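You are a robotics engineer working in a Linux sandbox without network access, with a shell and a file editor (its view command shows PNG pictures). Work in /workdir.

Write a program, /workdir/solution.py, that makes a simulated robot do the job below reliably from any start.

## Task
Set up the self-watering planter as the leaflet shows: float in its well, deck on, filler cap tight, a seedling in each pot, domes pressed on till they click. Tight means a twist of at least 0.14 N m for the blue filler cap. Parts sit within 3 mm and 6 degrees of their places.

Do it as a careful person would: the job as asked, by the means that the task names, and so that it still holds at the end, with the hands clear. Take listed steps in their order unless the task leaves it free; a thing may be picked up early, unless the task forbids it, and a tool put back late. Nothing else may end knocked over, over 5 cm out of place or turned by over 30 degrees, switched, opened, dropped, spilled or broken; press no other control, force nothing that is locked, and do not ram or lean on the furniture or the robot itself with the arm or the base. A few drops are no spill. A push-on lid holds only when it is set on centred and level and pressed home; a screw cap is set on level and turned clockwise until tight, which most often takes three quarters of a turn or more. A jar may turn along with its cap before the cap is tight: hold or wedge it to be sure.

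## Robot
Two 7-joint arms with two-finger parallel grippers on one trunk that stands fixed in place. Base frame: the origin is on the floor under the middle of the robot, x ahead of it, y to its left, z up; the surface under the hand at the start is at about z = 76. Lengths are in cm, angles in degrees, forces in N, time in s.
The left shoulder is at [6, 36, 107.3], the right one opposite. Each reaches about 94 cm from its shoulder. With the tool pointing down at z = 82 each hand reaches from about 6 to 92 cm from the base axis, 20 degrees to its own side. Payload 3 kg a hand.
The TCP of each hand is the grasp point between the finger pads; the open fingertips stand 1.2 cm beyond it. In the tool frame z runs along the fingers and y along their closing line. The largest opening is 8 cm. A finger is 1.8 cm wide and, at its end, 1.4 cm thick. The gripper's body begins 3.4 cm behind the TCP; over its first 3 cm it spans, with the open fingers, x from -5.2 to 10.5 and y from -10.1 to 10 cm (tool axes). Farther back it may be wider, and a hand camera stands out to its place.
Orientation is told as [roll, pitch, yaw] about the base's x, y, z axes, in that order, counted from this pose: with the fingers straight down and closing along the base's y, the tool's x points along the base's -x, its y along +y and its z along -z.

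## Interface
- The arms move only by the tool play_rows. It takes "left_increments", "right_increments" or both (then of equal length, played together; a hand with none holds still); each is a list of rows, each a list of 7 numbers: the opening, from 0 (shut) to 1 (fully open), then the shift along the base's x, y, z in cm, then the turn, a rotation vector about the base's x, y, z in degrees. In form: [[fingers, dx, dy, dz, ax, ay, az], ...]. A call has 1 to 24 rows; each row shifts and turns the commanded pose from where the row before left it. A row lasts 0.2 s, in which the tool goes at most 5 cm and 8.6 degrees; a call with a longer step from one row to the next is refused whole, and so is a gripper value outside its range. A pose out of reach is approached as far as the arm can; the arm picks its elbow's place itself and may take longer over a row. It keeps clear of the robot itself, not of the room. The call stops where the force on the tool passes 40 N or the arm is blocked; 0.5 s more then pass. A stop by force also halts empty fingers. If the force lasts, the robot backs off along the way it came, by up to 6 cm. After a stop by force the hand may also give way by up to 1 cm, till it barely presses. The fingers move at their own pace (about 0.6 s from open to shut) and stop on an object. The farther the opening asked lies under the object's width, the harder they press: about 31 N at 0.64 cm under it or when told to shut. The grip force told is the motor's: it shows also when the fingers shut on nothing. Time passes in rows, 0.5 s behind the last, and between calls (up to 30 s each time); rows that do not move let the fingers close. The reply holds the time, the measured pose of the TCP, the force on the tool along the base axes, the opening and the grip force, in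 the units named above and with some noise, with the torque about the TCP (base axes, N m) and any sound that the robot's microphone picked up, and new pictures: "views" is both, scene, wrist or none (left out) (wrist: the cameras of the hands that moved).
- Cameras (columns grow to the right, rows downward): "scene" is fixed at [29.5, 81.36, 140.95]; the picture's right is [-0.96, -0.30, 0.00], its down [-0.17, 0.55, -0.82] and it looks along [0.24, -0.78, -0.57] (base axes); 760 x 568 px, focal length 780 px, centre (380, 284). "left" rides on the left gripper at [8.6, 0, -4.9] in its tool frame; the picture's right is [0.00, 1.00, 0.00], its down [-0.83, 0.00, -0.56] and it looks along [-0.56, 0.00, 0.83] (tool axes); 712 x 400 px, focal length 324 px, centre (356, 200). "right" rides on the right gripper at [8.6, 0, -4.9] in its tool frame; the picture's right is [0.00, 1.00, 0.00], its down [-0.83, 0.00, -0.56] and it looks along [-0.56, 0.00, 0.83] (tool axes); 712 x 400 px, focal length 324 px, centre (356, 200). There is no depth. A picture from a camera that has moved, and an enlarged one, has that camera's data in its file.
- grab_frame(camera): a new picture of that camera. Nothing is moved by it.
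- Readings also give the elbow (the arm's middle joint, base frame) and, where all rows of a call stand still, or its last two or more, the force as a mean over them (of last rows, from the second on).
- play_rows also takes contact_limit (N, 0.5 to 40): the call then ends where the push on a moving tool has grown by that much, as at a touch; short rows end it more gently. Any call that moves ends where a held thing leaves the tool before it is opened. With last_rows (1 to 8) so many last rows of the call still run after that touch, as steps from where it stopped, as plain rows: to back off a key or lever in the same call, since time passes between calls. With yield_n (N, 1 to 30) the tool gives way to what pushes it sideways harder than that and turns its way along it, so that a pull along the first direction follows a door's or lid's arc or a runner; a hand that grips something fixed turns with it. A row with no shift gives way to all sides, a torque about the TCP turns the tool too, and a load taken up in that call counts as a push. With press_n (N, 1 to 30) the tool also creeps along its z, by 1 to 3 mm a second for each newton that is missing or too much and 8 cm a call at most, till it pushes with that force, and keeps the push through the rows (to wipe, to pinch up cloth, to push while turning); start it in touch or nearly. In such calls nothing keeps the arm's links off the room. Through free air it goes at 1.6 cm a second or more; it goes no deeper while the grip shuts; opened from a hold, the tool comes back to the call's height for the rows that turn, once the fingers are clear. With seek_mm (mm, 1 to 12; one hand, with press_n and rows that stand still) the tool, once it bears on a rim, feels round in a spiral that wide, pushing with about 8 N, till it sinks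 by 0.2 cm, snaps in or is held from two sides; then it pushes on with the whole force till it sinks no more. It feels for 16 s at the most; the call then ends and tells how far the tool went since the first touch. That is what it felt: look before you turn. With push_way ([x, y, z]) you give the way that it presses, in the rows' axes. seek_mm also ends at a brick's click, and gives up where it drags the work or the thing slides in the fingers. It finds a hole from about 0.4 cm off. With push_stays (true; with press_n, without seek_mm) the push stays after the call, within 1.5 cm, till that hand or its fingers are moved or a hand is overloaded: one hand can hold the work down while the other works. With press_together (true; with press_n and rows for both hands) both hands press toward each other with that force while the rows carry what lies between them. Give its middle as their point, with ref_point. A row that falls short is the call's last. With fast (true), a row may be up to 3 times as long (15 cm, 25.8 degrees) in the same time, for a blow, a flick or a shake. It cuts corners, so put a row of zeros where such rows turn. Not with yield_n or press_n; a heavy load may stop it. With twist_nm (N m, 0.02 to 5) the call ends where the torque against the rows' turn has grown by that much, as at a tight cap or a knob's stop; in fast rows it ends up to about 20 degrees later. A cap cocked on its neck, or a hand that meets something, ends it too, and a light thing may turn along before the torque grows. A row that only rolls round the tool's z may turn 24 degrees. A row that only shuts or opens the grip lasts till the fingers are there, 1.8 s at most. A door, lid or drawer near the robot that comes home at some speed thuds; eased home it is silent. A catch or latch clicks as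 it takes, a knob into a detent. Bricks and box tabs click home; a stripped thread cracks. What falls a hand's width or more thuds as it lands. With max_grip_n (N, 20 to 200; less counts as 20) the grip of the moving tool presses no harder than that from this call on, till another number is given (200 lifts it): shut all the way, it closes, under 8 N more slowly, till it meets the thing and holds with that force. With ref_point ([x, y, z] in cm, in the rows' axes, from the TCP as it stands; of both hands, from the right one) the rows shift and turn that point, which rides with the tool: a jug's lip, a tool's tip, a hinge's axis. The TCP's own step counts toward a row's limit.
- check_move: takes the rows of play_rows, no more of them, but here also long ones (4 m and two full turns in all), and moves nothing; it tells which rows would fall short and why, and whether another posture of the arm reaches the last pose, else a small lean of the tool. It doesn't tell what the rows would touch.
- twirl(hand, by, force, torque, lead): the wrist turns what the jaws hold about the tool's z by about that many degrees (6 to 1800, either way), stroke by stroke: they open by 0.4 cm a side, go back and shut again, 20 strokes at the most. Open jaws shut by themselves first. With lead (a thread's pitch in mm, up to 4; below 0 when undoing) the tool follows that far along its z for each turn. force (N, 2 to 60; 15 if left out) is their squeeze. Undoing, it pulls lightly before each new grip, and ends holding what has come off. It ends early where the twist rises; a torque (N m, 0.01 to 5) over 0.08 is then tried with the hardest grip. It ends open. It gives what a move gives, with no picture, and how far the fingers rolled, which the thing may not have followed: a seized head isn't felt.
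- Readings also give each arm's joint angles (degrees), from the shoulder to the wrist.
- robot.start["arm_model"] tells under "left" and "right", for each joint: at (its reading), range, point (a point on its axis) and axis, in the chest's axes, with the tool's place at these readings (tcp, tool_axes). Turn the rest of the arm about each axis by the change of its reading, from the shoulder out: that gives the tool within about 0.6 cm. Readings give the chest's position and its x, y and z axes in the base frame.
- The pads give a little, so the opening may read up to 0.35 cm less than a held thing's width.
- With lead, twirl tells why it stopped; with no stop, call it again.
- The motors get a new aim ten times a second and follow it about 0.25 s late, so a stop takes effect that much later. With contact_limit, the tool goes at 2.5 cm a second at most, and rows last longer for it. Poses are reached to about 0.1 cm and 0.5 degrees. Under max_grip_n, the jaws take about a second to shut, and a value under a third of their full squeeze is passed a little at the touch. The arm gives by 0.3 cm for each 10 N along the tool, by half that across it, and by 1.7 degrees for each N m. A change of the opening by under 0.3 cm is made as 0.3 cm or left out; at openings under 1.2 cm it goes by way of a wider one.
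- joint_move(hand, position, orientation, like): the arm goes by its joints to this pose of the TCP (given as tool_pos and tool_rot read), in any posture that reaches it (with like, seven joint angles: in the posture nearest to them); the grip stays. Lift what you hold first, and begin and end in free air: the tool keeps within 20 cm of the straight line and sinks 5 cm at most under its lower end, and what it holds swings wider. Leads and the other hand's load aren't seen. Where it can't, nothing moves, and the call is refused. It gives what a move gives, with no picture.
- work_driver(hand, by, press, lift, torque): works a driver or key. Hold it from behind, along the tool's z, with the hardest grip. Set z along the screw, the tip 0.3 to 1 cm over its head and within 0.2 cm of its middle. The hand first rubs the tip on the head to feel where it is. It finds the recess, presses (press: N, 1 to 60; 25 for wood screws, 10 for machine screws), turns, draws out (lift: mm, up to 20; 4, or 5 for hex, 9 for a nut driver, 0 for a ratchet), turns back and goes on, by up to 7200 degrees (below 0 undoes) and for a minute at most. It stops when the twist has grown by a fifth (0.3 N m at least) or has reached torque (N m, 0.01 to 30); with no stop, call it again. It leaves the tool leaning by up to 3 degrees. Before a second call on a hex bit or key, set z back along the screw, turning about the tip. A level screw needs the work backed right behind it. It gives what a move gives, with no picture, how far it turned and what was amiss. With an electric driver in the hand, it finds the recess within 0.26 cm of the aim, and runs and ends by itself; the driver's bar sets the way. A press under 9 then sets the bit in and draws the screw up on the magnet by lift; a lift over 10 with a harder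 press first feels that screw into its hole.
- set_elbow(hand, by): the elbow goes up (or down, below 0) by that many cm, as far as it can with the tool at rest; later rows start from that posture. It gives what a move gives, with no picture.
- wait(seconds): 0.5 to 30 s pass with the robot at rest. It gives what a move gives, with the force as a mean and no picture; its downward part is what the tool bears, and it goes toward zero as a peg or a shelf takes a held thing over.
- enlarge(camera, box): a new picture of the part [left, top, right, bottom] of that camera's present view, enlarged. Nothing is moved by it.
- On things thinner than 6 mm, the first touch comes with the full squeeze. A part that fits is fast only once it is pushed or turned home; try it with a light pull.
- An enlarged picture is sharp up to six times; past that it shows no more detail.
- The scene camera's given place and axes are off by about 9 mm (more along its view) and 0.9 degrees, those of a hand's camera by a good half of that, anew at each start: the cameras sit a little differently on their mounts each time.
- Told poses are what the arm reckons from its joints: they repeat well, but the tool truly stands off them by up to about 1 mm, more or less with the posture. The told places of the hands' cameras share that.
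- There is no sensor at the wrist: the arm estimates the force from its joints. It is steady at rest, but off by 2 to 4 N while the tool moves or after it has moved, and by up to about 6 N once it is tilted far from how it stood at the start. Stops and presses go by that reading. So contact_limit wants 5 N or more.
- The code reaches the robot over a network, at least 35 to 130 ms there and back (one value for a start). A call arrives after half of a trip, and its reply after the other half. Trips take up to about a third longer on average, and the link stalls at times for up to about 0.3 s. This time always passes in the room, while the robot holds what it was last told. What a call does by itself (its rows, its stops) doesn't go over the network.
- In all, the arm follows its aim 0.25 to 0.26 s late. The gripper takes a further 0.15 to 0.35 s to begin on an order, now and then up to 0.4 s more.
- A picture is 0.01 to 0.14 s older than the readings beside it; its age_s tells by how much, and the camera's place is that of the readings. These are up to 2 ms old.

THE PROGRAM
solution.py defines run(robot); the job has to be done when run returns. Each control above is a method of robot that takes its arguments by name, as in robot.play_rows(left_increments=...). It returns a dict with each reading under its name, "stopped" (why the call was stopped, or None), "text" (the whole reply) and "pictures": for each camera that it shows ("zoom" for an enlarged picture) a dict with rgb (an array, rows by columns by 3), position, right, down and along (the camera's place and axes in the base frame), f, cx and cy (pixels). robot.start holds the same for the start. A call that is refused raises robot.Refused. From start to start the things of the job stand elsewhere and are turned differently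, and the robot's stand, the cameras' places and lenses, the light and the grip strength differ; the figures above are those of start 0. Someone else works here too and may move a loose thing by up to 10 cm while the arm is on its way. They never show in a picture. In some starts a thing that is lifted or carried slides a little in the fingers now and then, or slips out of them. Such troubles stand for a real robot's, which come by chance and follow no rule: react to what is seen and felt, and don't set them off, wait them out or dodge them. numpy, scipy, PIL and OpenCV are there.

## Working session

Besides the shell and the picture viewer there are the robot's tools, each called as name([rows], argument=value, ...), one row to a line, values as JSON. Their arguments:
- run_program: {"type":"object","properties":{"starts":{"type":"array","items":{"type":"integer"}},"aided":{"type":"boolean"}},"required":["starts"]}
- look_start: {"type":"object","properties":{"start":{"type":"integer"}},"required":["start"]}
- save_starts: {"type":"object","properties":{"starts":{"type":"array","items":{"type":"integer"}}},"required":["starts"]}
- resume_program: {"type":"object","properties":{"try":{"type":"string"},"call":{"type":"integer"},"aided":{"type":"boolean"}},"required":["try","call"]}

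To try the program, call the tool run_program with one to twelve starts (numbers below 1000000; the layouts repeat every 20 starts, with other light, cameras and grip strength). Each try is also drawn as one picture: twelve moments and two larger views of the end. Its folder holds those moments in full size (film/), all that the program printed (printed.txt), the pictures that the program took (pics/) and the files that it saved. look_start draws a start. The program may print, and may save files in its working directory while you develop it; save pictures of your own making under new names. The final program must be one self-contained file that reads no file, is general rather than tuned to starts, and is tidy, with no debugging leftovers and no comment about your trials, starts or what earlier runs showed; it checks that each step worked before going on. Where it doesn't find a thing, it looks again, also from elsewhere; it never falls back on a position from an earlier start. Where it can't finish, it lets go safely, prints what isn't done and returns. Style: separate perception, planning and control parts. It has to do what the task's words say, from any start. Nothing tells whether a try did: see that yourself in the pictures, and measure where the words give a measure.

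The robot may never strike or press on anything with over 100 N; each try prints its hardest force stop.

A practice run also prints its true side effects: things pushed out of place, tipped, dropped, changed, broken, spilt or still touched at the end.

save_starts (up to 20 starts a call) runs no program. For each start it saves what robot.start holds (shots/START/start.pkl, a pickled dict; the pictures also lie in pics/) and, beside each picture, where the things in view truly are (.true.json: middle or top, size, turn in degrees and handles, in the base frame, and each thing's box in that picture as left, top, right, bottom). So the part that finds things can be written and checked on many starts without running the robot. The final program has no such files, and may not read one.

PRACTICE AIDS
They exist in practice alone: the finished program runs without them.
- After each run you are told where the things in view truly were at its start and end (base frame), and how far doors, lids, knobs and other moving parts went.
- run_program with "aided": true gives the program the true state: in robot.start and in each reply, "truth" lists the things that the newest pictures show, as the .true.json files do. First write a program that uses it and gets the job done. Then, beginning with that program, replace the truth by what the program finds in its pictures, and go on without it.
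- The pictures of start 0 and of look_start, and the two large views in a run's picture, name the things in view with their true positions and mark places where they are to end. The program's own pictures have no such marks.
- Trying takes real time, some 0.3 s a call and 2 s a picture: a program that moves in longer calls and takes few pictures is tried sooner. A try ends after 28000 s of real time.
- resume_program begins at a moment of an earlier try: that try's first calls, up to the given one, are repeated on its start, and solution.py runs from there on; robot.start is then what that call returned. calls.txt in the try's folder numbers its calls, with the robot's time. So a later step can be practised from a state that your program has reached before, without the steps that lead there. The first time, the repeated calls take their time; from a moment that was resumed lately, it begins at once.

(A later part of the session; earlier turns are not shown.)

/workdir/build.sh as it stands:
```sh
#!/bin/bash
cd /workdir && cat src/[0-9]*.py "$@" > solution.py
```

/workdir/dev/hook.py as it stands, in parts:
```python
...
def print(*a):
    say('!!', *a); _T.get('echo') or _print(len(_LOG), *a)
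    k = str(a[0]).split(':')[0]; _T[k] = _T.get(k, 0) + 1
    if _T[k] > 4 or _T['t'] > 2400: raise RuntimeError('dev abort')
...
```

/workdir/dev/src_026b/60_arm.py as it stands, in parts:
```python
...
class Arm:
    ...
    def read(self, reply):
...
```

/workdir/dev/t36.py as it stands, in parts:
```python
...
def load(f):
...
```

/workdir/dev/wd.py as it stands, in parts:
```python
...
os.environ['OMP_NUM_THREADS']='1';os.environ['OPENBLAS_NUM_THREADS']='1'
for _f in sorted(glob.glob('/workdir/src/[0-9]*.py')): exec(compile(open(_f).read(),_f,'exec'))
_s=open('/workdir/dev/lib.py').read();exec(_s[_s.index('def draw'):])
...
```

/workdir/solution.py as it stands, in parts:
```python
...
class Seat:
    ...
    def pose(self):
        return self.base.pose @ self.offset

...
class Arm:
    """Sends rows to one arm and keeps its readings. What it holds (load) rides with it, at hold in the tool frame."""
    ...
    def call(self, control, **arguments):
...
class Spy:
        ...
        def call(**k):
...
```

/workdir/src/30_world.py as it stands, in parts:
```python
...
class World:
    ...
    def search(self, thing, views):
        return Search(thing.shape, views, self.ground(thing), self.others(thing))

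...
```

```bash
cd /workdir && cat src/44_planner.py
```

```text
# ======================================================================================================
# Planning: grasps and places
# ======================================================================================================

APPROACH = 9.0  # the straight way in to a grasp
BY_FEEL = 0.2  # the last of the way down, which need not be clear


class Transfer:
    """A plan: that arm takes that thing with the tool at grip (one of grips, in the thing's frame) to goal."""

    def __init__(self, cost, arm, thing, grips, grip, goal):
        self.cost, self.arm, self.thing, self.grips, self.grip, self.goal = cost, arm, thing, grips, grip, goal


class Shove:
    """A plan: that arm's shut fingers go from the pose tool by that shift, and push the thing ahead of them."""

    def __init__(self, cost, arm, thing, tool, shift):
        self.cost, self.arm, self.thing, self.tool, self.shift = cost, arm, thing, tool, shift


def cheapest(plans):
    return min((plan for plan in plans if np.isfinite(plan.cost)), key=lambda plan: plan.cost, default=None)


class Planner:
    """Judges tool poses against what is known of the table. Costs are infinite for what can't be done."""

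    DETOUR = 3.0  # the cost of standing a part up first
    RISKY = 40.0  # plans that cost more are a last resort

    def __init__(self, world, arms):
        self.world, self.arms = world, arms
        self.shunned = []

    def other(self, arm):
        return self.arms[arm is self.arms[0]]

    @contextmanager
    def shunning(self, arm, pose):
        """If trouble comes up meanwhile, later plans keep that arm away from that tool pose."""
        try:
            yield
        except Trouble:
            self.shunned.append((arm, pose))
            raise

    def crowding(self, points, wanted, things):
        """The cost of sets of points (n, m, 3) coming nearer than wanted to the table or to those things."""
        def cost(gap):
            return np.where(gap < 0.3 * wanted, 1e3, (2 - gap / wanted).clip(0) ** 2)

        total = cost(points[..., 2].min(axis=1) - TABLE_Z)
        low, high = points.min(axis=1) - 2 * wanted, points.max(axis=1) + 2 * wanted
        for thing in things:
            skin = thing.skin
            near = np.all((low < skin.max(axis=0)) & (high > skin.min(axis=0)), axis=1)
            if near.any():
                total[near] += cost(thing.distance(points[near]).min(axis=1))
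        return total

    def judge(self, arm, poses, opening, ignore=(), under_way=False, caution=1.0):
        """The cost of the arm's being at each of the poses. Under way its load counts too; caution widens the gaps."""
        p, R = np.array([pose.p for pose in poses]), np.array([pose.R for pose in poses])
        costs = np.full(len(poses), np.inf)
        index = np.flatnonzero((R[:, 2, 2] < -0.4) & (abs(R[:, 2, 1]) < (0.9 if under_way else 0.6)))
        if not len(index):
            return costs
        q, room = arm.kinematics.solve(p[index], R[index])
        index, q, room = index[room > 3], q[room > 3], room[room > 3]
        if not len(index):
            return costs
        p, R = p[index], R[index]
        things = [thing for thing in self.world.things if thing not in ignore and thing is not arm.load]
        groups = [(points, min(wanted * caution, 1.5)) for points, wanted in hand_points(opening)]
        if under_way and arm.load:
            groups.append((arm.hold.to_world(arm.load.shape.skin), 1.0))
        cost = (20 - room).clip(0) / 8
        for points, wanted in groups:
            points = np.float32(points @ R.transpose(0, 2, 1) + p[:, None])
            cost += self.crowding(points, wanted, things) + self.intrusion(self.world.clutter.distance(points))
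        balls = arm.kinematics.balls(q)
        gaps = np.min([balls[..., 2] - TABLE_Z, *(thing.distance(balls) for thing in things)], axis=0) - BALL_RADII
        cost += np.where(gaps.min(axis=1) < 1.0, 1e3, 2 * (4 - gaps.min(axis=1)).clip(0))
        cost += self.intrusion(self.world.clutter.distance(balls) - BALL_RADII - 1)
        apart = norm(arm.kinematics.bulk(q)[:, :, None] - self.other(arm).bulk_at_home) - BULK_RADII - BULK_RADII[:, None]
        cost += np.interp(apart.min(axis=(1, 2)), (1, 1.5, 8), (1e3, 12, 0))
        costs[index] = np.where(cost < 1e3, cost, np.inf)
        return costs

    @staticmethod
    def intrusion(gaps):
        """The cost of coming near the clutter. It stays finite, as the clutter's outline is only a bound."""
        return np.interp(gaps.min(axis=1), (-6, -1.5, 0, 1.5, 3, 4.5), (30, 14, 8, 3, 0.7, 0)) + 4 * (1.5 - gaps).clip(0, 4).mean(axis=1)

    @staticmethod
    def awkwardness(arm, poses):
        """A slight cost for leaning the tool, turning it far, and reaching across to the other side."""
        c = arm.kinematics.coordinates(np.array([pose.p for pose in poses]), np.array([pose.R for pose in poses]))
        return (norm(c[:, 3:6]) / 22) ** 2 + (c[:, 6] / 110) ** 2 + 0.06 * (8 - SIDE[arm.hand] * c[:, 1]).clip(0)

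    def stances(self, arm, poses, opening, ignore=()):
        costs = self.judge(arm, poses, opening, ignore) + self.awkwardness(arm, poses)
        for i, (who, bad) in itertools.product(np.flatnonzero(np.isfinite(costs)), self.shunned):
            if who is arm and norm(poses[i].p - bad.p) < 2:
                costs[i] += max(40 - poses[i].off(bad)[1], 0) / 2
        return costs

    def approaches(self, arm, poses, opening):
        """The cost of the worst pose on the straight way in to each of the poses."""
        backs = np.linspace(0, APPROACH, 4)[1:]
        return self.judge(arm, [pose.along(-back) for back in backs for pose in poses], opening).reshape(len(backs), -1).max(axis=0)

    def transfers(self, arm, thing, goals, grips):
        """The best ways for that arm to bring the thing to one of the goals."""
        starts = spins(thing.pose, thing.shape)
        tools = [start @ grip for grip in grips.poses for start in starts]
        picks = self.stances(arm, tools, grips.opening)
        close = np.flatnonzero(np.isfinite(picks))
        if len(close):
            picks[close] = (picks[close] + self.approaches(arm, [tools[i] for i in close], grips.opening)) * 0.6
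        picks = picks.reshape(len(grips.poses), -1) + np.array(grips.costs)[:, None]
        usable = np.flatnonzero(np.isfinite(picks.min(axis=1)))
        if not len(usable) or not goals:
            return []
        ends = [end for goal in goals for end in spins(goal, thing.shape, 180 if goal.tilt > 8 else 15 if len(goals) == 1 else 30)]
        puts = self.stances(arm, [end @ grips.poses[i] for i in usable for end in ends], grips.release, [thing])
        plans = []
        for i, put in zip(usable, puts.reshape(len(usable), -1) + [3 * (end.tilt > 8) for end in ends]):
            for j in np.argsort(picks[i])[:3]:
                grip = thing.pose.inverse() @ starts[j] @ grips.poses[i]
                plans.append(Transfer(picks[i, j] + put.min(), arm, thing, grips, grip, ends[put.argmin()]))
        return plans

    def best_transfer(self, things, goals_of, spare=False):
        return cheapest(plan for thing in things for goals in [goals_of(thing)] for arm in self.arms
                        for grips in (SPARE_GRIPS[thing.shape] if spare else [GRIPS[thing.shape]])
                        for plan in self.transfers(arm, thing, goals, grips))

    def detour(self, things, direct):
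        """A plan that leaves one of the round things better placed, if the direct plan is poor or there is none."""
        if direct:
            plan = direct.thing.pose.tilt > 45 and self.best_transfer(things, self.standing_rests)
            return plan if plan and plan.cost + self.DETOUR < direct.cost else None
        risky = []
        for plan in filter(None, self.ways_out(things)):
            if plan.cost < self.RISKY:
                return plan
            risky.append(plan)
        return cheapest(risky)

    def ways_out(self, things):
        """The best plan of each kind, or None, for things that lie badly; the most helpful kinds come first."""
        upturned = [thing for thing in things if thing.pose.tilt > 120]
        neighbours = [other for other in self.world.loose(*COUNTS)
                      if other not in things and min(other.distance(thing.middle) for thing in things) < 6]
        for some, goals_of in ((things, self.standing_rests),
                               (things, self.lying_rests),
                               (upturned, lambda thing: self.rests(thing, TOPPLING[thing.shape])),
                               (upturned, lambda thing: self.rests(thing, round(thing.pose.tilt))),
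                               (neighbours, self.standing_rests),
                               (neighbours, self.lying_rests)):
            yield self.best_transfer(some, goals_of)
            yield self.best_transfer(some, goals_of, spare=True)
        yield cheapest(plan for thing in things for arm in self.arms for plan in self.shoves(arm, thing))

    def shoves(self, arm, thing):
        """Ways for that arm to push the thing, about lengthwise or sideways, to where it has more room."""
        plans, skin, steps, ground = [], thing.skin, np.arange(23.0), self.world.ground(thing)
        for way in bearing(thing.pose.axis) + grid(range(0, 360, 90), span(20, 10)).sum(axis=1):
            ahead = turn(way * EZ)[:, 0]
            swept = skin + 0.3 * EZ + steps[:, None, None] * ahead
            gaps = np.minimum(self.room(swept, thing), self.world.one(BOARD).distance(swept) + 0.3).min(axis=1)
            merit = self.room(thing.middle + 2 * EZ + steps[:, None] * ahead, thing).clip(max=11) - 0.05 * steps
            far = np.argmax(np.where(np.logical_and.accumulate(gaps > min(gaps[0], 0.1) - 0.1), merit, -np.inf))
            tip = thing.middle + (((skin - thing.middle) @ ahead).min() - 2.4) * ahead
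            tip[2] = max(ground.under(tip + circle(1.2, 0)[0]).max() + 0.3, thing.middle[2] - 0.3)
            if merit[far] > merit[0] + 1 and tip[2] < thing.middle[2] + 0.3:
                tools = [Pose(tip, tool_rotation(*angles)).along(-1.2) for angles in grid(range(0, 360, 15), span(30, 15))]
                costs = self.stances(arm, tools, 0) + self.approaches(arm, tools, 0) - 3 * (merit[far] - merit[0])
                for i in np.argsort(costs)[:8]:
                    along = self.judge(arm, [tools[i].shifted(by * ahead) for by in range(far + 2)], 0, [thing])
                    plans.append(Shove(costs[i] + along.max(), arm, thing, tools[i], (far + 1) * ahead))
        return plans

    def room(self, points, thing):
        """How far the points are from all but that thing and the board."""
        return np.min([self.world.clutter.distance(points), *(other.distance(points) for other in self.world.others(thing))], axis=0)

    def endings(self, arm, goals):
        """The poses, out of the goals, in which the arm can set down what it holds; the best come first."""
        if not goals:
            return []
        ends = [end for goal in goals for end in spins(goal, arm.load.shape)]
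        tools = [end @ arm.hold.inverse() for end in ends]
        costs = self.stances(arm, [tool.shifted(BY_FEEL * EZ) for tool in tools], arm.grips.release)
        costs += [tool.off(arm.pose)[1] / 300 + 3 * (end.tilt > 8) for tool, end in zip(tools, ends)]
        return [ends[i] for i in np.argsort(costs) if np.isfinite(costs[i])]

    def free_spots(self, thing, count):
        """Places on the bare table or board, with room around them, not far from the thing."""
        world, ground = self.world, self.world.ground()
        xy = grid(span(24, 2), span(36, 2)) + world.one(BOARD).middle[:2] - [12, 0]
        around = np.c_[xy, ground.under(xy)][:, None] + np.vstack([circle(r, 0, gap=2)[0] for r in (2, 4.5)])
        level = np.all(abs(ground.under(around) - around[..., 2]) < 0.2, axis=1)
        bare = np.all(world.clutter.is_open(around) | (world.one(BOARD).distance(around) < 0.2), axis=1)
        room, away = self.room(np.c_[xy, ground.under(xy) + 2.5], thing), norm(xy - thing.middle[:2])
        merit = room.clip(max=9) - 0.06 * away - 0.15 * abs(xy[:, 0] - 54)
        merit[~(level & bare & (room > 4) & (away > 3))] = -np.inf
        spots = []
        while len(spots) < count and np.isfinite(merit.max()):
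            spots.append(xy[merit.argmax()])
            merit[norm(xy - spots[-1]) < 9] = -np.inf
        return np.reshape(spots, (-1, 2))

    def rests(self, thing, tilt, ways=range(0, 360, 45)):
        """Poses in which to leave the thing on a free spot, with its top tilted by that much in one of those ways."""
        ground, spots = self.world.ground(), self.free_spots(thing, 3)
        rotations = [tilted(tilt, way) for way in (ways if tilt % 180 else (0,))]
        return [Pose(p, R) for R in rotations if len(spots) for p in ground.rest(thing.shape, R, spots)]

    def standing_rests(self, thing):
        return self.rests(thing, 0) + self.rests(thing, RIGHTING[thing.shape])

    def lying_rests(self, thing):
        return self.rests(thing, LYING[thing.shape], (130, 180, 230))

    def firm_places(self, trough):
        """Poses near the trough's own in which it stands level and wholly on the board; the nearest come first."""
        board, found = self.world.one(BOARD), []
        base, outside = rectangle(13.0, 3.0, 0, 3.0)[0], rectangle(13.5, 3.7, 2.5, 1.0)[0]
        places = np.c_[grid(span(12, 1), span(12, 1)) + trough.pose.p[:2]]
        places = np.c_[places, np.full(len(places), board.pose.p[2] + BOARD.THICKNESS)]
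        for yaw in span(90, 5):
            R = turn((trough.pose.yaw + yaw) * EZ)
            fits = np.all(board.distance(places[:, None] + base @ R.T - 0.5 * EZ) < 0, axis=1)
            points = places[fits, None] + outside @ R.T
            room = np.min([other.distance(points).min(axis=1, initial=9) for other in self.world.others(trough)], axis=0)
            found += [(norm(p - trough.pose.p) + abs(yaw) / 8 + 3 * max(2.5 - gap, 0), Pose(p, R))
                      for p, gap in zip(places[fits], room) if gap > 0.8]
        return [pose for _, pose in sorted(found, key=lambda entry: entry[0])]

    def viewpoints(self, arm, point, distance, used=()):
        """Tool poses from which the hand's camera sees that point, unlike the used ones; the best come first."""
        poses = [arm.aimed(point, yaw, lean, distance) for yaw in span(120, 20) for lean in (-22, -10, 2, 14)]
        costs = self.judge(arm, poses, arm.opening, under_way=True, caution=5) + self.awkwardness(arm, poses)
        around, things = point + grid((-1.5, 1.5), (-1.5, 1.5), (1.0,)), self.world.others(arm.load)
        things = [thing for thing in things if thing.distance(point) > 1]
        for i in np.flatnonzero(np.isfinite(costs)):
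            eye = (poses[i] @ arm.eye).p
            costs[i] += 6 * np.any([np.zeros(4), *(thing.hides(around, eye) for thing in things)], axis=0).mean()
            costs[i] += sum(max(35 - angle_between(eye - point, view.eye.p - point), 0) / 5 for view in used)
        return [poses[i] for i in np.argsort(costs) if np.isfinite(costs[i])]
```

```bash
cd /workdir && cat > dev/t58.py <<'EOF'
"cap lowering: tool pose and true tilt, call by call"
import pickle,sys,glob,re,numpy as np
np.set_printoptions(precision=2,suppress=True)
for d in sys.argv[1:]:
    tr=open(d+'/trace.txt').read().split('\n')
    start,log=pickle.load(open(d+'/log.pkl','rb'))
    for i,l in enumerate(tr):
        if 'base deck' in l and 'held filler cap' in ' '.join(tr[i-2:i]):
            a=int(l.split()[1]); e=[x for x in tr[i:] if 'lowered' in x][0]; b=int(e.split()[1])
            if b-a>10: continue
            off=np.array(re.search(r'off \[(.*?)\]',e)[1].split(),float)
            he=np.array(re.search(r'err\[(.*?)\]',tr[i-2])[1].split(),float); be=np.array(re.search(r'err\[(.*?)\]',l)[1].split(),float)
            h='left' if 'left_increments' in log[a][1] else 'right'
            goal=np.array(log[b-1][2][h+'_tool_pos'])-off
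            out=[]
            for n in range(a,b+1):
                name,k,r=log[n]
                if name=='wait': continue
                c=[t for t in r['truth'] if 'filler cap' in t['name']][0]
                p=np.array(r[h+'_tool_pos'])
                if n==a: head=f"{d[-11:]} lean {np.hypot(*r[h+'_tool_rot'][:2]):.0f} over {p[2]-c['centre'][2]:.1f} vis {he-be}"
                if n<b and 'contact_limit' not in log[n+1][1] and 'contact_limit' not in k and 'seek_mm' not in k: continue
                out.append(('S' if 'seek_mm' in k else 'x' if r['stopped'] else '')+re.sub(' +',' ',str(p-goal))+f"t{c['tilt']}")
            print(head,*out)
EOF
python dev/t58.py runs/026_* runs/027_* runs/031_*
```

```text
026_start41 lean 0 over 0.7 vis [-0.09 -0.01 -0.03] [0.01 0. 1.09]t0 x[ 0.03 -0.07 0.41]t5 S[-0.01 -0.32 -0.07]t1 [-0.02 -0.31 -0.06]t0
026_start42 lean 20 over 1.1 vis [-0.01  0.06 -0.06] [-0. -0.06 1.07]t0 [-0.01 0.01 -0.01]t0 [-0.01 0.01 -0.02]t0
026_start44 lean 50 over 1.0 vis [ 0.02 -0.16 -0.1 ] [-0.05 0. 1.09]t1 x[ 0.05 -0.05 0.56]t1 S[ 0.02 -0.24 -0.16]t0 [ 0.02 -0.24 -0.16]t0
026_start51 lean 20 over 1.1 vis [-0.16  0.11  0.02] [-0.03 0.06 1. ]t0 x[-0.05 -0.01 0.59]t0 S[ 0.07 0.13 -0.12]t0 [ 0.07 0.13 -0.12]t0
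026_start52 lean 10 over 0.8 vis [-0.01  0.   -0.05] [-0.01 -0.11 1.07]t1 [-0.02 0.02 0. ]t0 [-0.03 0.03 0.01]t0
026_start56 lean 20 over 1.1 vis [ 0.02  0.01 -0.06] [ 0.01 -0.01 1.05]t3 [ 0. -0.04 0.04]t1 [ 0. -0.04 0.04]t0
026_start57 lean 0 over 0.6 vis [ 0.03 -0.1   0.04] [ 0.08 -0.05 1.09]t0 [-0.02 -0.05 0.03]t0 [-0.02 -0.06 0.03]t0
026_start58 lean 20 over 1.0 vis [-0.08  0.03 -0.06] [-0.06 0. 1.1 ]t0 x[ 0.04 -0.06 0.57]t0 S[ 0.08 0.14 -0.18]t0 [ 0.09 0.14 -0.17]t0
027_start51 lean 20 over 1.0 vis [-0.08  0.04 -0.08] [0. 0.04 1.07]t0 x[-0.05 -0.04 0.58]t0 S[ 0.01 0.05 -0.09]t0 [ 0.01 0.04 -0.09]t0
027_start63 lean 10 over 1.1 vis [0.13 0.1  0.01] [-0.05 0.07 1.04]t0 [ 0.03 -0.01 0. ]t0 [ 0.1 -0.08 -0.01]t0
027_start66 lean 0 over 1.0 vis [ 0.   -0.03 -0.04] [ 0.05 -0.07 1.13]t0 [0.07 0.07 0. ]t0 [ 0.07 0.07 -0.01]t0
027_start67 lean 20 over 1.0 vis [-0.02 -0.02 -0.04] [0.01 0.01 1.07]t0 [0.02 0. 0.01]t0 [0.02 0.01 0.02]t0Traceback (most recent call last):
  File "/workdir/dev/t58.py", line 20, in <module>
    p=np.array(r[h+'_tool_pos'])
               ~^^^^^^^^^^^^^^^
KeyError: 'right_tool_pos'
```

```bash
cd /workdir && sed -i "s/            if b-a>10: continue/            if b-a>10 or any(x[0] in('enlarge','grab_frame','check_move') for x in log[a:b+1]): continue/" dev/t58.py && python dev/t58.py runs/027_start7* runs/031_*; ls runs | tail -30; ls dev | tr '\n' ' '
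```

```text
027_start73 lean 10 over 1.1 vis [-0.2   0.01  0.09] [-0.03 -0.02 1.09]t0 x[-0.01 -0.01 0.63]t2 S[-0.11 0.04 -0.03]t0 [-0.1 0.04 -0.02]t0
027_start74 lean 10 over 1.0 vis [-0.03  0.07  0.07] [ 0.02 -0.09 1.06]t0 x[ 0.04 -0.04 0.61]t1 S[-0.37 -0.23 -0.18]t0 [-0.37 -0.25 -0.18]t0
027_start79 lean 30 over 1.0 vis [ 0.   -0.07  0.  ] [0.01 0. 1.06]t0 [0. 0. 0.05]t0 [ 0. -0.01 0.05]t0
031_start60 lean 20 over 1.0 vis [ 0.02  0.04 -0.1 ] [-0.01 0.05 1.08]t0 x[ 0.06 -0.1 0.54]t0 [-0.06 -0.03 0.86]t1 [ 0.07 0.05 -0.04]t0 [ 0.04 0.06 -0.05]t0
031_start62 lean 20 over 0.9 vis [ 0.13  0.04 -0.09] [0.05 0.02 1.08]t0 x[-0.12 0.08 0.37]t10 [-0.03 -0.02 0.67]t10 [0.06 0.01 0.12]t9 [ 0.04 -0.05 -0.04]t0
031_start64 lean 50 over 0.7 vis [ 0.18 -0.09 -0.09] [ 0.01 -0.05 1.07]t0 x[-0.04 0.06 0.46]t0 [-0.03 0.06 0.76]t0 [ 0.07 -0.08 -0.01]t1 [0.03 0.01 0.01]t0
031_start65 lean 19 over 1.2 vis [0.   0.02 0.03] [-0.03 -0.02 1.07]t0 x[ 0.1 -0.07 0.44]t10 [0.02 0.05 0.77]t11 [ 0.06 -0.01 0.23]t10 [0.04 0. 0.22]t72
031_start68 lean 10 over 0.7 vis [-0.03  0.06 -0.02] [-0.04 0.05 1.04]t0 [ 0. -0.03 0. ]t0 [-0.01 -0.03 0.01]t0
031_start69 lean 20 over 0.9 vis [-0.04  0.08 -0.03] [-0.01 -0.03 1.03]t0 [ 0.03 0. -0.02]t0 [0.03 0. 0.02]t0
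031_start70 lean 10 over 1.1 vis [-0.03  0.   -0.05] [ 0.1 -0.08 1.02]t0 [-0.03 0.03 0.04]t0 [-0.01 0.02 0.16]t0
031_start75 lean 20 over 1.0 vis [-0.04 -0.04 -0.06] [0.06 0.03 1.07]t0 [-0.08 0.01 -0.01]t0 [-0.08 0. 0.01]t0
026_start41
026_start42
026_start44
026_start51
026_start52
026_start56
026_start57
026_start58
027_start51
027_start63
027_start66
027_start67
027_start69
027_start73
027_start74
027_start79
028_start0
028_start1
029_start0
030_start63
030_start69
030_start79
031_start60
031_start62
031_start64
031_start65
031_start68
031_start69
031_start70
031_start75
X8.pkl X8b.pkl big0.pkl big1.pkl big10.pkl big11.pkl big12.pkl big13.pkl big14.pkl big15.pkl big16.pkl big17.pkl big18.pkl big19.pkl big2.pkl big3.pkl big4.pkl big5.pkl big6.pkl big7.pkl big8.pkl big9.pkl brief.sh cal0.py col.pkl collect.py e1.py e2.py e3.py e4.py e5.py e6.py e7.py e8.py e9.py exp_desc.py exp_off.py fa_022_start13_207.pkl fa_022_start18_246.pkl fa_022_start18_600.pkl fa_022_start19_380.pkl fa_022_start2_133.pkl fa_025_start1_159.pkl fa_025_start3_160.pkl fa_025_start8_162.pkl fault.py getheld.py getsurvey.py held_017_start0.pkl held_017_start15.pkl held_017_start8.pkl held_017_start9.pkl held_019_start1.pkl held_019_start14.pkl held_019_start15.pkl held_019_start16.pkl held_019_start17.pkl held_019_start2.pkl held_019_start4.pkl heldlib.py hook.py lib.py m1.py m2.py m3.py mc.sh mc0.txt mc1.txt mc2.txt mc3.txt mc_a.txt mc_b.txt meas.py mkfault.py mkworld.py moved.py noway.pkl pic.py presses.py replay.py rp_023_start34_625.pkl rp_023_start34_642.pkl rp_024_start13_144.pkl rp_024_start13_195.pkl small0.pkl small1.pkl small10.pkl small11.pkl small12.pkl small13.pkl small14.pkl small15.pkl small16.pkl small17.pkl small18.pkl small19.pkl small2.pkl small3.pkl small4.pkl small5.pkl small6.pkl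 small7.pkl small8.pkl small9.pkl solution_020.py src_024 src_025 src_026b sub.py survey_only.py sv1.pkl sv10.pkl sv11.pkl sv12.pkl sv14.pkl sv15.pkl sv16.pkl sv17.pkl sv2.pkl sv4.pkl sv9.pkl svlib.py t1.py t10.py t11.py t12.py t13.py t14.py t15.py t16.py t17.py t18.py t19.py t2.py t20.py t21.py t22.py t23.py t24.py t25.py t26.py t27.py t28.py t29.py t29.sh t3.py t30.py t31.py t32.py t33.py t34.py t35.py t36.py t37.py t38.py t39.py t4.py t40.py t41.py t42.py t43.py t44.py t45.py t46.py t47.py t48.py t49.py t5.py t50.py t51.py t52.py t53.py t54.py t55.py t56.py t57.py t58.py t59.py t6.py t7.py t8.py t9.py tr.py w1.pkl w10.pkl w11.pkl w12.pkl w14.pkl w15.pkl w16.pkl w17.pkl w2.pkl w3.pkl w4.pkl w5.pkl w6.pkl w7.pkl w9.pkl wd.py wd_025_start1_102.pkl wd_026_start51_470.pkl wd_026_start51_528.pkl wd_026_start51_555.pkl wd_026_start56_569.pkl wd_026_start57_261.pkl x0.py 
```

```bash
cd /workdir && cp -r src dev/src_031 && cat src/24_search.py | sed -n 1,240p; cat dev/exp_off.py
```

```text
# ======================================================================================================
# Perception: finding things, by trying the ways in which they can rest
# ======================================================================================================

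TABLE_Z, PAD = 76.0, 0.3
SURE, LIKELY = 0.72, 0.46


def axis_rotations(step):
    """Rotations that point a round thing's axis in all directions, about that many degrees apart."""
    rotations = []
    for tilt in np.linspace(0, 180, int(round(180 / step)) + 1):
        for way in np.linspace(0, 360, max(1, int(round(360 / step * np.sin(np.radians(tilt))))), endpoint=False):
            rotations.append(tilted(tilt, way))
    return rotations


def yawed(yaws, roll=0.0):
    return list(turn(np.outer(yaws, EZ)) @ turn(roll * EX))


def best_of(things):
    return max(things, key=lambda thing: thing.score)


class Ground:
    """The height of the table, or of the given things on it, all over the place of work."""

    CELL, LOW, HIGH = 0.25, np.array([10.0, -80.0]), np.array([120.0, 80.0])

    def __init__(self, things=(), height=TABLE_Z):
        self.heights = np.full(((self.HIGH - self.LOW) / self.CELL).astype(int), height, np.float32)
        for thing in things:
            shape = thing.shape
            inside = grid(*(np.linspace(a + 0.05, b - 0.05, int((b - a) / 0.2) + 1) for a, b in zip(shape.low, shape.high)))
            points = thing.pose.to_world(inside[shape.distance(inside) < 0.05])
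            np.maximum.at(self.heights, self.cells(points), points[:, 2] + 0.05)

    def cells(self, points):
        index = ((points[..., :2] - self.LOW) / self.CELL).astype(int).clip(0, np.array(self.heights.shape) - 1)
        return index[..., 0], index[..., 1]

    def under(self, points):
        return self.heights[self.cells(points)]

    def rest(self, shape, R, spots):
        """The origins of the shape, so turned, when it is let down with its middle over each spot."""
        skin = (shape.skin - shape.middle) @ R.T
        skin = skin[skin[:, 2] < skin[:, 2].min() + 2.5]
        skin = skin[::len(skin) // 60 + 1]
        z = (self.under(spots[:, None] + 0.93 * skin[:, :2]) - skin[:, 2]).max(axis=1)
        return np.c_[spots, z] - R @ shape.middle


class Search:
    """Looks for one kind of thing in some pictures."""

    def __init__(self, shape, views, ground, others=()):
        self.shape, self.views, self.ground, self.others = shape, views, ground, list(others)

    def scores(self, R, places, tolerance, others=()):
        """Colour and edge scores, from 0 to 1, of the shape at each place."""
        thing = Thing(self.shape, Pose(places[len(places) // 2], R))
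        shifts = places - thing.pose.p
        likeness, shown = sum(view.colour_scores(thing, shifts, tolerance) for view in self.views).swapaxes(0, 1)
        colour = np.prod(0.05 + 0.95 * likeness / (shown + 0.1), axis=0)
        if tolerance > 1:
            return colour, colour
        met, tried = zip(*(view.edge_scores(thing, shifts, tolerance, others) for view in self.views))
        return colour, sum(met) / (sum(tried) + 15)

    def scan(self, rotations, centre, half, tolerance):
        """The best resting pose for each rotation, near that centre, with its score; the best come first."""
        spots = grid(span(half, tolerance), span(half, tolerance)) + centre[:2]
        found = []
        for R in rotations:
            places = self.ground.rest(self.shape, R, spots)
            colour, edges = self.scores(R, places, tolerance)
            score = colour ** 0.3 * edges ** 0.7
            found.append((score.max(), Pose(places[score.argmax()], R)))
        return sorted(found, key=lambda entry: -entry[0])

    def fitted(self, belief, reach=0.45):
        """The thing, fitted to the edges from that belief, with its match and score from 0 to 1."""
        thing = Thing(self.shape, belief.pose)
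        near = [other for other in self.others if other.distance(thing.middle) < 12 + norm(self.shape.high)]
        fit = Fit([thing], self.views, near, [belief]).run(*np.geomspace(reach, 0.12, 4))
        colour, edges = self.scores(thing.pose.R, thing.pose.p[None], 0.15, near)
        thing.match = float(np.sqrt(edges[0] * fit.support()))
        thing.score = float(colour[0] ** 0.2 * thing.match ** 0.8)
        return thing

    def polish(self, pose, tilt, height=0.2):
        return self.fitted(Belief(pose, (1, 1, height), (tilt, tilt, 10)))

    def near(self, pose, tilt, half=0.9, height=0.08):
        """The thing close to that pose, at about the same height. Long edges are easily taken for their neighbours."""
        def likeliest(poses):
            return max((self.polish(Pose([*start.p[:2], pose.p[2]], pose.R), tilt, height) for start in poses),
                       key=lambda thing: thing.certainty + thing.match - 0.08 * norm(thing.pose.p - pose.p))

        shifts = grid(span(half, 0.15), span(half, 0.15), (0,))
        colour, edges = self.scores(pose.R, pose.p + shifts, 0.15, self.others)
        starts = {len(shifts) // 2, edges.argmax(), np.argmax(colour ** 0.2 * edges ** 0.8)}
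        found = likeliest(pose.shifted(shifts[i]) for i in sorted(starts))
        if found.match < SURE and not self.shape.round:
            found = likeliest(found.pose @ Pose(by) for by in grid(span(0.3, 0.3), span(0.3, 0.3), (0,)))
        return found

    def nudged(self, poses, shifts, tolerance):
        """Of those poses, each under each of the shifts, the one that meets the pictures best."""
        found = []
        for pose in poses:
            colour, edges = self.scores(pose.R, pose.p + shifts, tolerance, self.others)
            score = colour ** 0.2 * edges ** 0.8
            found.append((score.max(), pose.shifted(shifts[score.argmax()])))
        return max(found, key=lambda entry: entry[0])[1]

    def held(self, pose, tool):
        """The thing between the fingers: as expected, or slid and turned about their closing line.

        One picture tells depth poorly, so the thing counts as unmoved unless it shows beside its place.
        """
        def fitted(start, shift, turned, axes=tool.R):
            return self.fitted(Belief(start, shift, (0.1, turned, 0.1 if self.shape.round else 2), axes))

        sight = tool.to_local(pose.to_world(self.shape.middle)) - tool.to_local(self.views[0].eye.p)
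        axes = tool.R @ turn(np.degrees(np.arctan2(sight[0], sight[2])) * EY)
        thing = fitted(pose, (0.1, 0.05, 0.004), 0.1, axes) if self.shape.round else fitted(pose, 0.1, 0.1)
        slid, turned = fitted(pose, (0.15, 0.05, 0.1), 0.1), fitted(pose, (0.15, 0.05, 0.1), 4.0)
        if abs((thing.pose.p - pose.p) @ axes[:, 0]) > 0.2 or slid.match > thing.match + 0.1:
            thing = slid
        if turned.match > slid.match + 0.04 and angle_between(turned.pose.axis, pose.axis) > 2.5:
            thing = turned
        if thing.match < 0.75:
            pivot = tool.along(PAD)
            poses = [pivot @ Pose(R=turn(by * EY)) @ pivot.inverse() @ pose for by in span(40, 4)]
            start = self.nudged(poses, grid(span(1.4, 0.2), (0,), span(1.4, 0.2)) @ tool.R.T, 0.2)
            far = fitted(start, (0.15, 0.05, 0.1), 4.0)
            if far.match > max(thing.match + 0.08, slid.match + 0.08, 0.55):
                return far
        return thing

    def best(self, poses, *tilts):
        return best_of(self.polish(pose, tilt) for pose in poses for tilt in tilts)

    def long_thing(self, centre, half, tilts=(0.3,), roll=0.0):
        """The best place for a long thing, level but for that roll about its length, anywhere near that centre."""
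        quarters, rotations = centre[:2] + half / 2 * grid((-1, 1), (-1, 1)), yawed(np.arange(0, 360, 10), roll)
        found = [entry for quarter in quarters for entry in self.scan(rotations, quarter, half / 2, 2.0)[:4]]
        for count, yaws, reach, tolerance in ((16, span(7.5, 2.5), 2.4, 0.6), (4, span(2, 1), 0.9, 0.3)):
            found = [self.scan(yawed(pose.yaw + yaws, roll), pose.to_world(self.shape.middle), reach, tolerance)[0]
                     for _, pose in found[:count]]
            found.sort(key=lambda entry: -entry[0])
        pose = self.best([pose for _, pose in found[:3]], *tilts).pose
        variants = [Pose(R=turn(180 * EZ)), Pose(), Pose(0.45 * EY), Pose(-0.45 * EY)]
        R = yawed([pose.yaw], roll)[0]
        resting = Pose(self.ground.rest(self.shape, R, pose.to_world(self.shape.middle)[None, :2])[0], R)
        return self.best([start @ variant for start in (pose, resting) for variant in variants], max(tilts))

    def fallen_thing(self, centre, half, found):
        """A long thing that may have fallen, and lean or lie upside down; found is the best guess so far."""
        for roll in sorted(span(80, 20), key=abs):
            if roll == 0 or found.certainty < 0.6:
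                found = best_of([found, self.long_thing(centre, half, (10,) if roll else (0.3, 4), roll)])
        for _ in range(3):
            if found.score < SURE:
                jolts = [Pose(z * EZ, turn([roll, pitch, 0])) for roll, pitch, z in grid((-10, 0, 10), (-5, 0, 5), (-0.5, 0.5))]
                found = best_of([found, *(self.fitted(Belief(found.pose @ jolt)) for jolt in jolts)])
        upturned = self.polish(found.pose @ Pose(0.5 * EZ, turn(180 * EX)), 4)
        return upturned if upturned.score > found.score + 0.09 else found

    def round_thing(self, centre, half=2.4, again=True):
        """The best pose for a round part near that centre: standing, or else in any way that it can lie."""
        standing = self.polish(self.scan([np.eye(3)], centre, half, 0.3)[0][1], 4)
        if standing.pose.tilt < 6:
            upright = self.polish(Pose(self.ground.rest(self.shape, np.eye(3), standing.middle[None, :2])[0]), 0.03, 0.08)
            standing = upright if upright.score > standing.score - 0.06 else standing
        if standing.score > SURE and standing.pose.tilt < 1:
            return standing
        lying = self.best([pose for _, pose in self.scan(axis_rotations(18)[1:], centre, half, 0.4)[:5]], 12)
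        thing = lying if lying.score > standing.score + (0.02 if lying.pose.tilt > 7 else 0.08) else standing
        if again and thing.score > 0.3 and abs(thing.middle - centre)[:2].max() > half - 0.5:
            return best_of([thing, self.round_thing(thing.middle, half, False)])
        return thing

    def spots(self, low, high, count):
        """The places where the shape's own colours gather in all pictures, the clearest first."""
        xy = grid(np.arange(low[0], high[0], 0.8), np.arange(low[1], high[1], 0.8))
        points = np.vstack([np.c_[xy, self.ground.under(xy) + z] for z in np.linspace(0.9, self.shape.height - 0.9, 3)])
        name = self.shape.patches[0][0]
        white = [other for other in self.others if other.shape in (TROUGH, LEAFLET) and name == "white line"]
        total, seen = np.zeros(len(points)), np.zeros(len(points))
        for view in self.views:
            level = 1 + int(view.f > 500)
            clear = view.clear_of(view.fingers + white, level)
            scale = view.f * max(-view.eye.axis[2], 0.5) / max(view.eye.p[2] - TABLE_Z - 2, 10)
            blur = max(0.6 * self.shape.radius * scale / 2 ** level, 1)
            here, around = (cv2.GaussianBlur(view.colour(name, level, scale) * clear, (0, 0), n * blur) for n in (1, 3))
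            votes = (here - around).clip(0) * (1 - around) ** 4
            row, column, inside = view.cells(points, np.zeros((1, 3)), level)
            inside &= clear[row, column]
            total += (np.log(votes[row, column] + 0.02) * inside)[0]
            seen += inside[0]
        votes = np.exp((total + np.log(0.02)) / (seen + 1))
        for other in self.others:
            votes[other.distance(points) < (1.5 if other.shape is LEAFLET else 0.3)] = 0
        found = []
        while len(found) < count and votes.max() > 0.03:
            found.append(points[votes.argmax()])
            votes[norm((points - found[-1])[:, :2]) < 3.2] = 0
        return found


def calibrate(things, views, others):
    """Finds how the cameras sit on their mounts, from things that many of their pictures show."""
    def aligned(view, half):
        shifts = grid(span(half, 0.2), span(half, 0.2), span(half, 0.6)) @ view.eye.R.T
        return shifts[np.argmax(sum(view.edge_scores(thing, shifts, 0.2, others, 200)[0] for thing in things))]

    views = [view for view in views if sum(len(view.outline(thing, others)[0]) for thing in things) > 130 * len(things)]
    fit = Fit(things, views, others, [Belief(thing.pose, (0.5, 0.5, 0.15), (0.5, 0.5, 3)) for thing in things], {view.camera for view in views})
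    for half in (1.3, 0.6):
        fit.shifts = np.array([aligned(view, half) for view in views]).reshape(-1, 3)
        fit.run(0.3)
    return fit.run(0.25, 0.2, 0.15, 0.1, 0.1).support()


def clearest_views(views, point, others, count):
    """Those of the pictures that show the surroundings of that point best."""
    around = point + grid((-1.5, 1.5), (-1.5, 1.5), (0, 1.5))
    merits = [view.shows(around, others).mean() ** 2 * min(view.scale(point), 30) ** 0.5 for view in views]
    return [views[i] for i in np.argsort(merits)[::-1][:count] if merits[i] > 0.5]



_put = Handler.put
def put(self, arm, seat, goals=None):
    if not goals and seat.shape in (FLOAT, DECK, CAP):
        for k in range(6 if seat.shape is DECK else 3):
            tool = self.hover(arm, seat, goals)
            off = (0.2 if seat.shape is DECK else 0.17) * turn((k * (60 if seat.shape is DECK else 120) + arm.pose.p[0] * 0 + _T.setdefault('ph', self.world.one(BOARD).middle[1] * 3)) * EZ)[0]
            say('== OFFSET', seat.shape.name, off)
            self.lower(arm, seat, tool.shifted(off))
            arm.follow([arm.pose.shifted((seat.entry + 1) * seat.up), tool.shifted((seat.entry + self.HOVER) * seat.up)], 1.0)
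    _put(self, arm, seat, goals)
    if seat.shape is CAP and not goals: raise RuntimeError('dev abort')
Handler.put = put
```

```bash
cd /workdir && cat > dev/exp_cap.py <<'EOF'

np.set_printoptions(precision=2, suppress=True, linewidth=200)
def run(robot):
    robot.wait(seconds=0.5)
    start = dict(robot.start)
    import pickle
    class R:
        Refused = robot.Refused
        def __getattr__(s, n): return getattr(robot, n)
    r = R(); r.start = pickle.load(open('/workdir/runs/RUN/log.pkl', 'rb'))[0] if 'arm_model' not in start else start
    if 'left' not in (r.start.get('pictures') or {}):
        r.start['pictures'] = robot.grab_frame(camera='left')['pictures']
    arm = Arm(r, 'left'); arm.order = 0
    def show(tag, rep=None):
        w = arm.call('wait', seconds=0.5)
        t = {q['name']: (q['centre'], q['tilt']) for q in (w.get('truth') or []) if q['name'] in ('blue filler cap', 'green planter deck', 'white planter trough')}
        print(tag, arm.pose.p, arm.force, arm.opening, list(t.values()), rep and rep['stopped'], rep and rep.get('heard'))
    show('start')
    VARIANT
EOF
cat > dev/variant.sh <<'EOF'
#!/bin/bash
# variant.sh RUN 'python statements'
cd /workdir && python - "$@" <<'PY'
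import sys,glob
s=''.join(open(f).read() for f in sorted(glob.glob('src/[0-9]*.py')))
open('solution.py','w').write(s+open('dev/exp_cap.py').read().replace('RUN',sys.argv[1]).replace('VARIANT',sys.argv[2]))
PY
EOF
chmod +x dev/variant.sh; dev/variant.sh 031_start65 "show('press', arm.press(8, push_way=[0,0,-1])); arm.open_to(4.24); show('open')"
```

```text
(no output)
```

resume_program(try="031_start65", call=183, aided=true)

```text
start 65: the program ran to its end; ended at 281 s after 7 calls; force stops 0; side effects: none; picture: runs/032_start65/film.png
truly, at the start (base frame, cm): white planter trough middle [61.3, 10.0, 80.0], turned -90.0 degrees; cork float middle [80.6, -6.2, 78.8], turned 119.0 degrees; green planter deck middle [72.3, 10.0, 79.3], turned -90.0 degrees; small clay pot middle [52.7, 31.7, 78.0], turned -82.0 degrees; basil seedling plug middle [60.4, 26.6, 80.4], turned -96.0 degrees; small clay pot middle [66.5, 36.2, 79.1], turned -90.0 degrees; basil seedling plug middle [66.9, 30.6, 80.4], turned 11.0 degrees; small clay pot middle [73.7, 36.2, 79.1], turned -90.0 degrees; basil seedling plug middle [73.7, 29.0, 80.4], turned -90.0 degrees; clear dome middle [54.7, -20.6, 78.9], turned -110.0 degrees; clear dome middle [67.0, -12.1, 79.4], turned -10.0 degrees; clear dome middle [73.4, -6.8, 79.4], turned -85.0 degrees; blue filler cap middle [78.5, 2.0, 76.7], turned 92.0 degrees; coffee pot middle [67.0, -31.3, 80.5], turned 90.0 degrees; potting work board middle [66.5, 10.0, 77.1], turned -90.0 degrees; planter leaflet middle [86.4, 30.6, 89.3], turned -90.0 degrees
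truly, at the end (base frame, cm): white planter trough middle [61.2, 10.0, 80.0], turned -90.0 degrees; green planter deck middle [61.3, 9.9, 83.4], turned -90.0 degrees; small clay pot middle [52.7, 31.7, 78.0], turned -82.0 degrees; basil seedling plug middle [60.4, 26.6, 80.4], turned -96.0 degrees; small clay pot middle [66.5, 36.2, 79.1], turned -90.0 degrees; basil seedling plug middle [66.9, 30.6, 80.4], turned 11.0 degrees; small clay pot middle [73.7, 36.2, 79.1], turned -90.0 degrees; basil seedling plug middle [73.7, 29.0, 80.4], turned -90.0 degrees; clear dome middle [54.8, -20.7, 78.9], turned -110.0 degrees; clear dome middle [67.0, -12.1, 79.4], turned -10.0 degrees; clear dome middle [73.4, -6.8, 79.4], turned -85.0 degrees; blue filler cap middle [61.3, -0.5, 84.7], turned -119.0 degrees; potting work board middle [66.5, 10.0, 77.1], turned -90.0 degrees; soda bottle middle [92.0, -11.0, 85.7], turned 90.0 degrees; coffee pot middle [67.0, -31.3, 80.5], turned 90.0 degrees; planter leaflet middle [86.4, 30.6, 89.3], turned -90.0 degrees
truly, parts that move: soda stand head slides from 0 (shut) to 150 (open) mm: 0 at the start, 0 to 0 on the way, 0 at the end; soda siphon stand gas button slides from 0 (shut) to 6 (open) mm: -0 at the start, -0 to -0 on the way, -0 at the end; music box lid turns from 0 (shut) to 100 (open) degrees: -0 at the start, -0 to -0 on the way, -0 at the end; coffee mill crank turns from 0 (shut) to 360 (open) degrees: 0 at the start, 0 to 0 on the way, 0 at the end
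start [61.4  -0.5  85.96] [-0.9  2.8  4.5] 3.16 [([61.2, 10.0, 80.0], 0), ([61.2, 10.0, 83.4], 0), ([61.3, -0.4, 84.9], 10)] None None
press [61.28 -0.51 85.69] [-1.1  0.5  3. ] 3.16 [([61.2, 10.0, 80.0], 0), ([61.3, 9.9, 83.4], 0), ([61.3, -0.5, 84.7], 0)] None None
open [61.28 -0.51 85.7 ] [-0.9  0.1 -1.6] 4.24 [([61.2, 10.0, 80.0], 0), ([61.3, 9.9, 83.4], 0), ([61.3, -0.5, 84.7], 0)] None None
```

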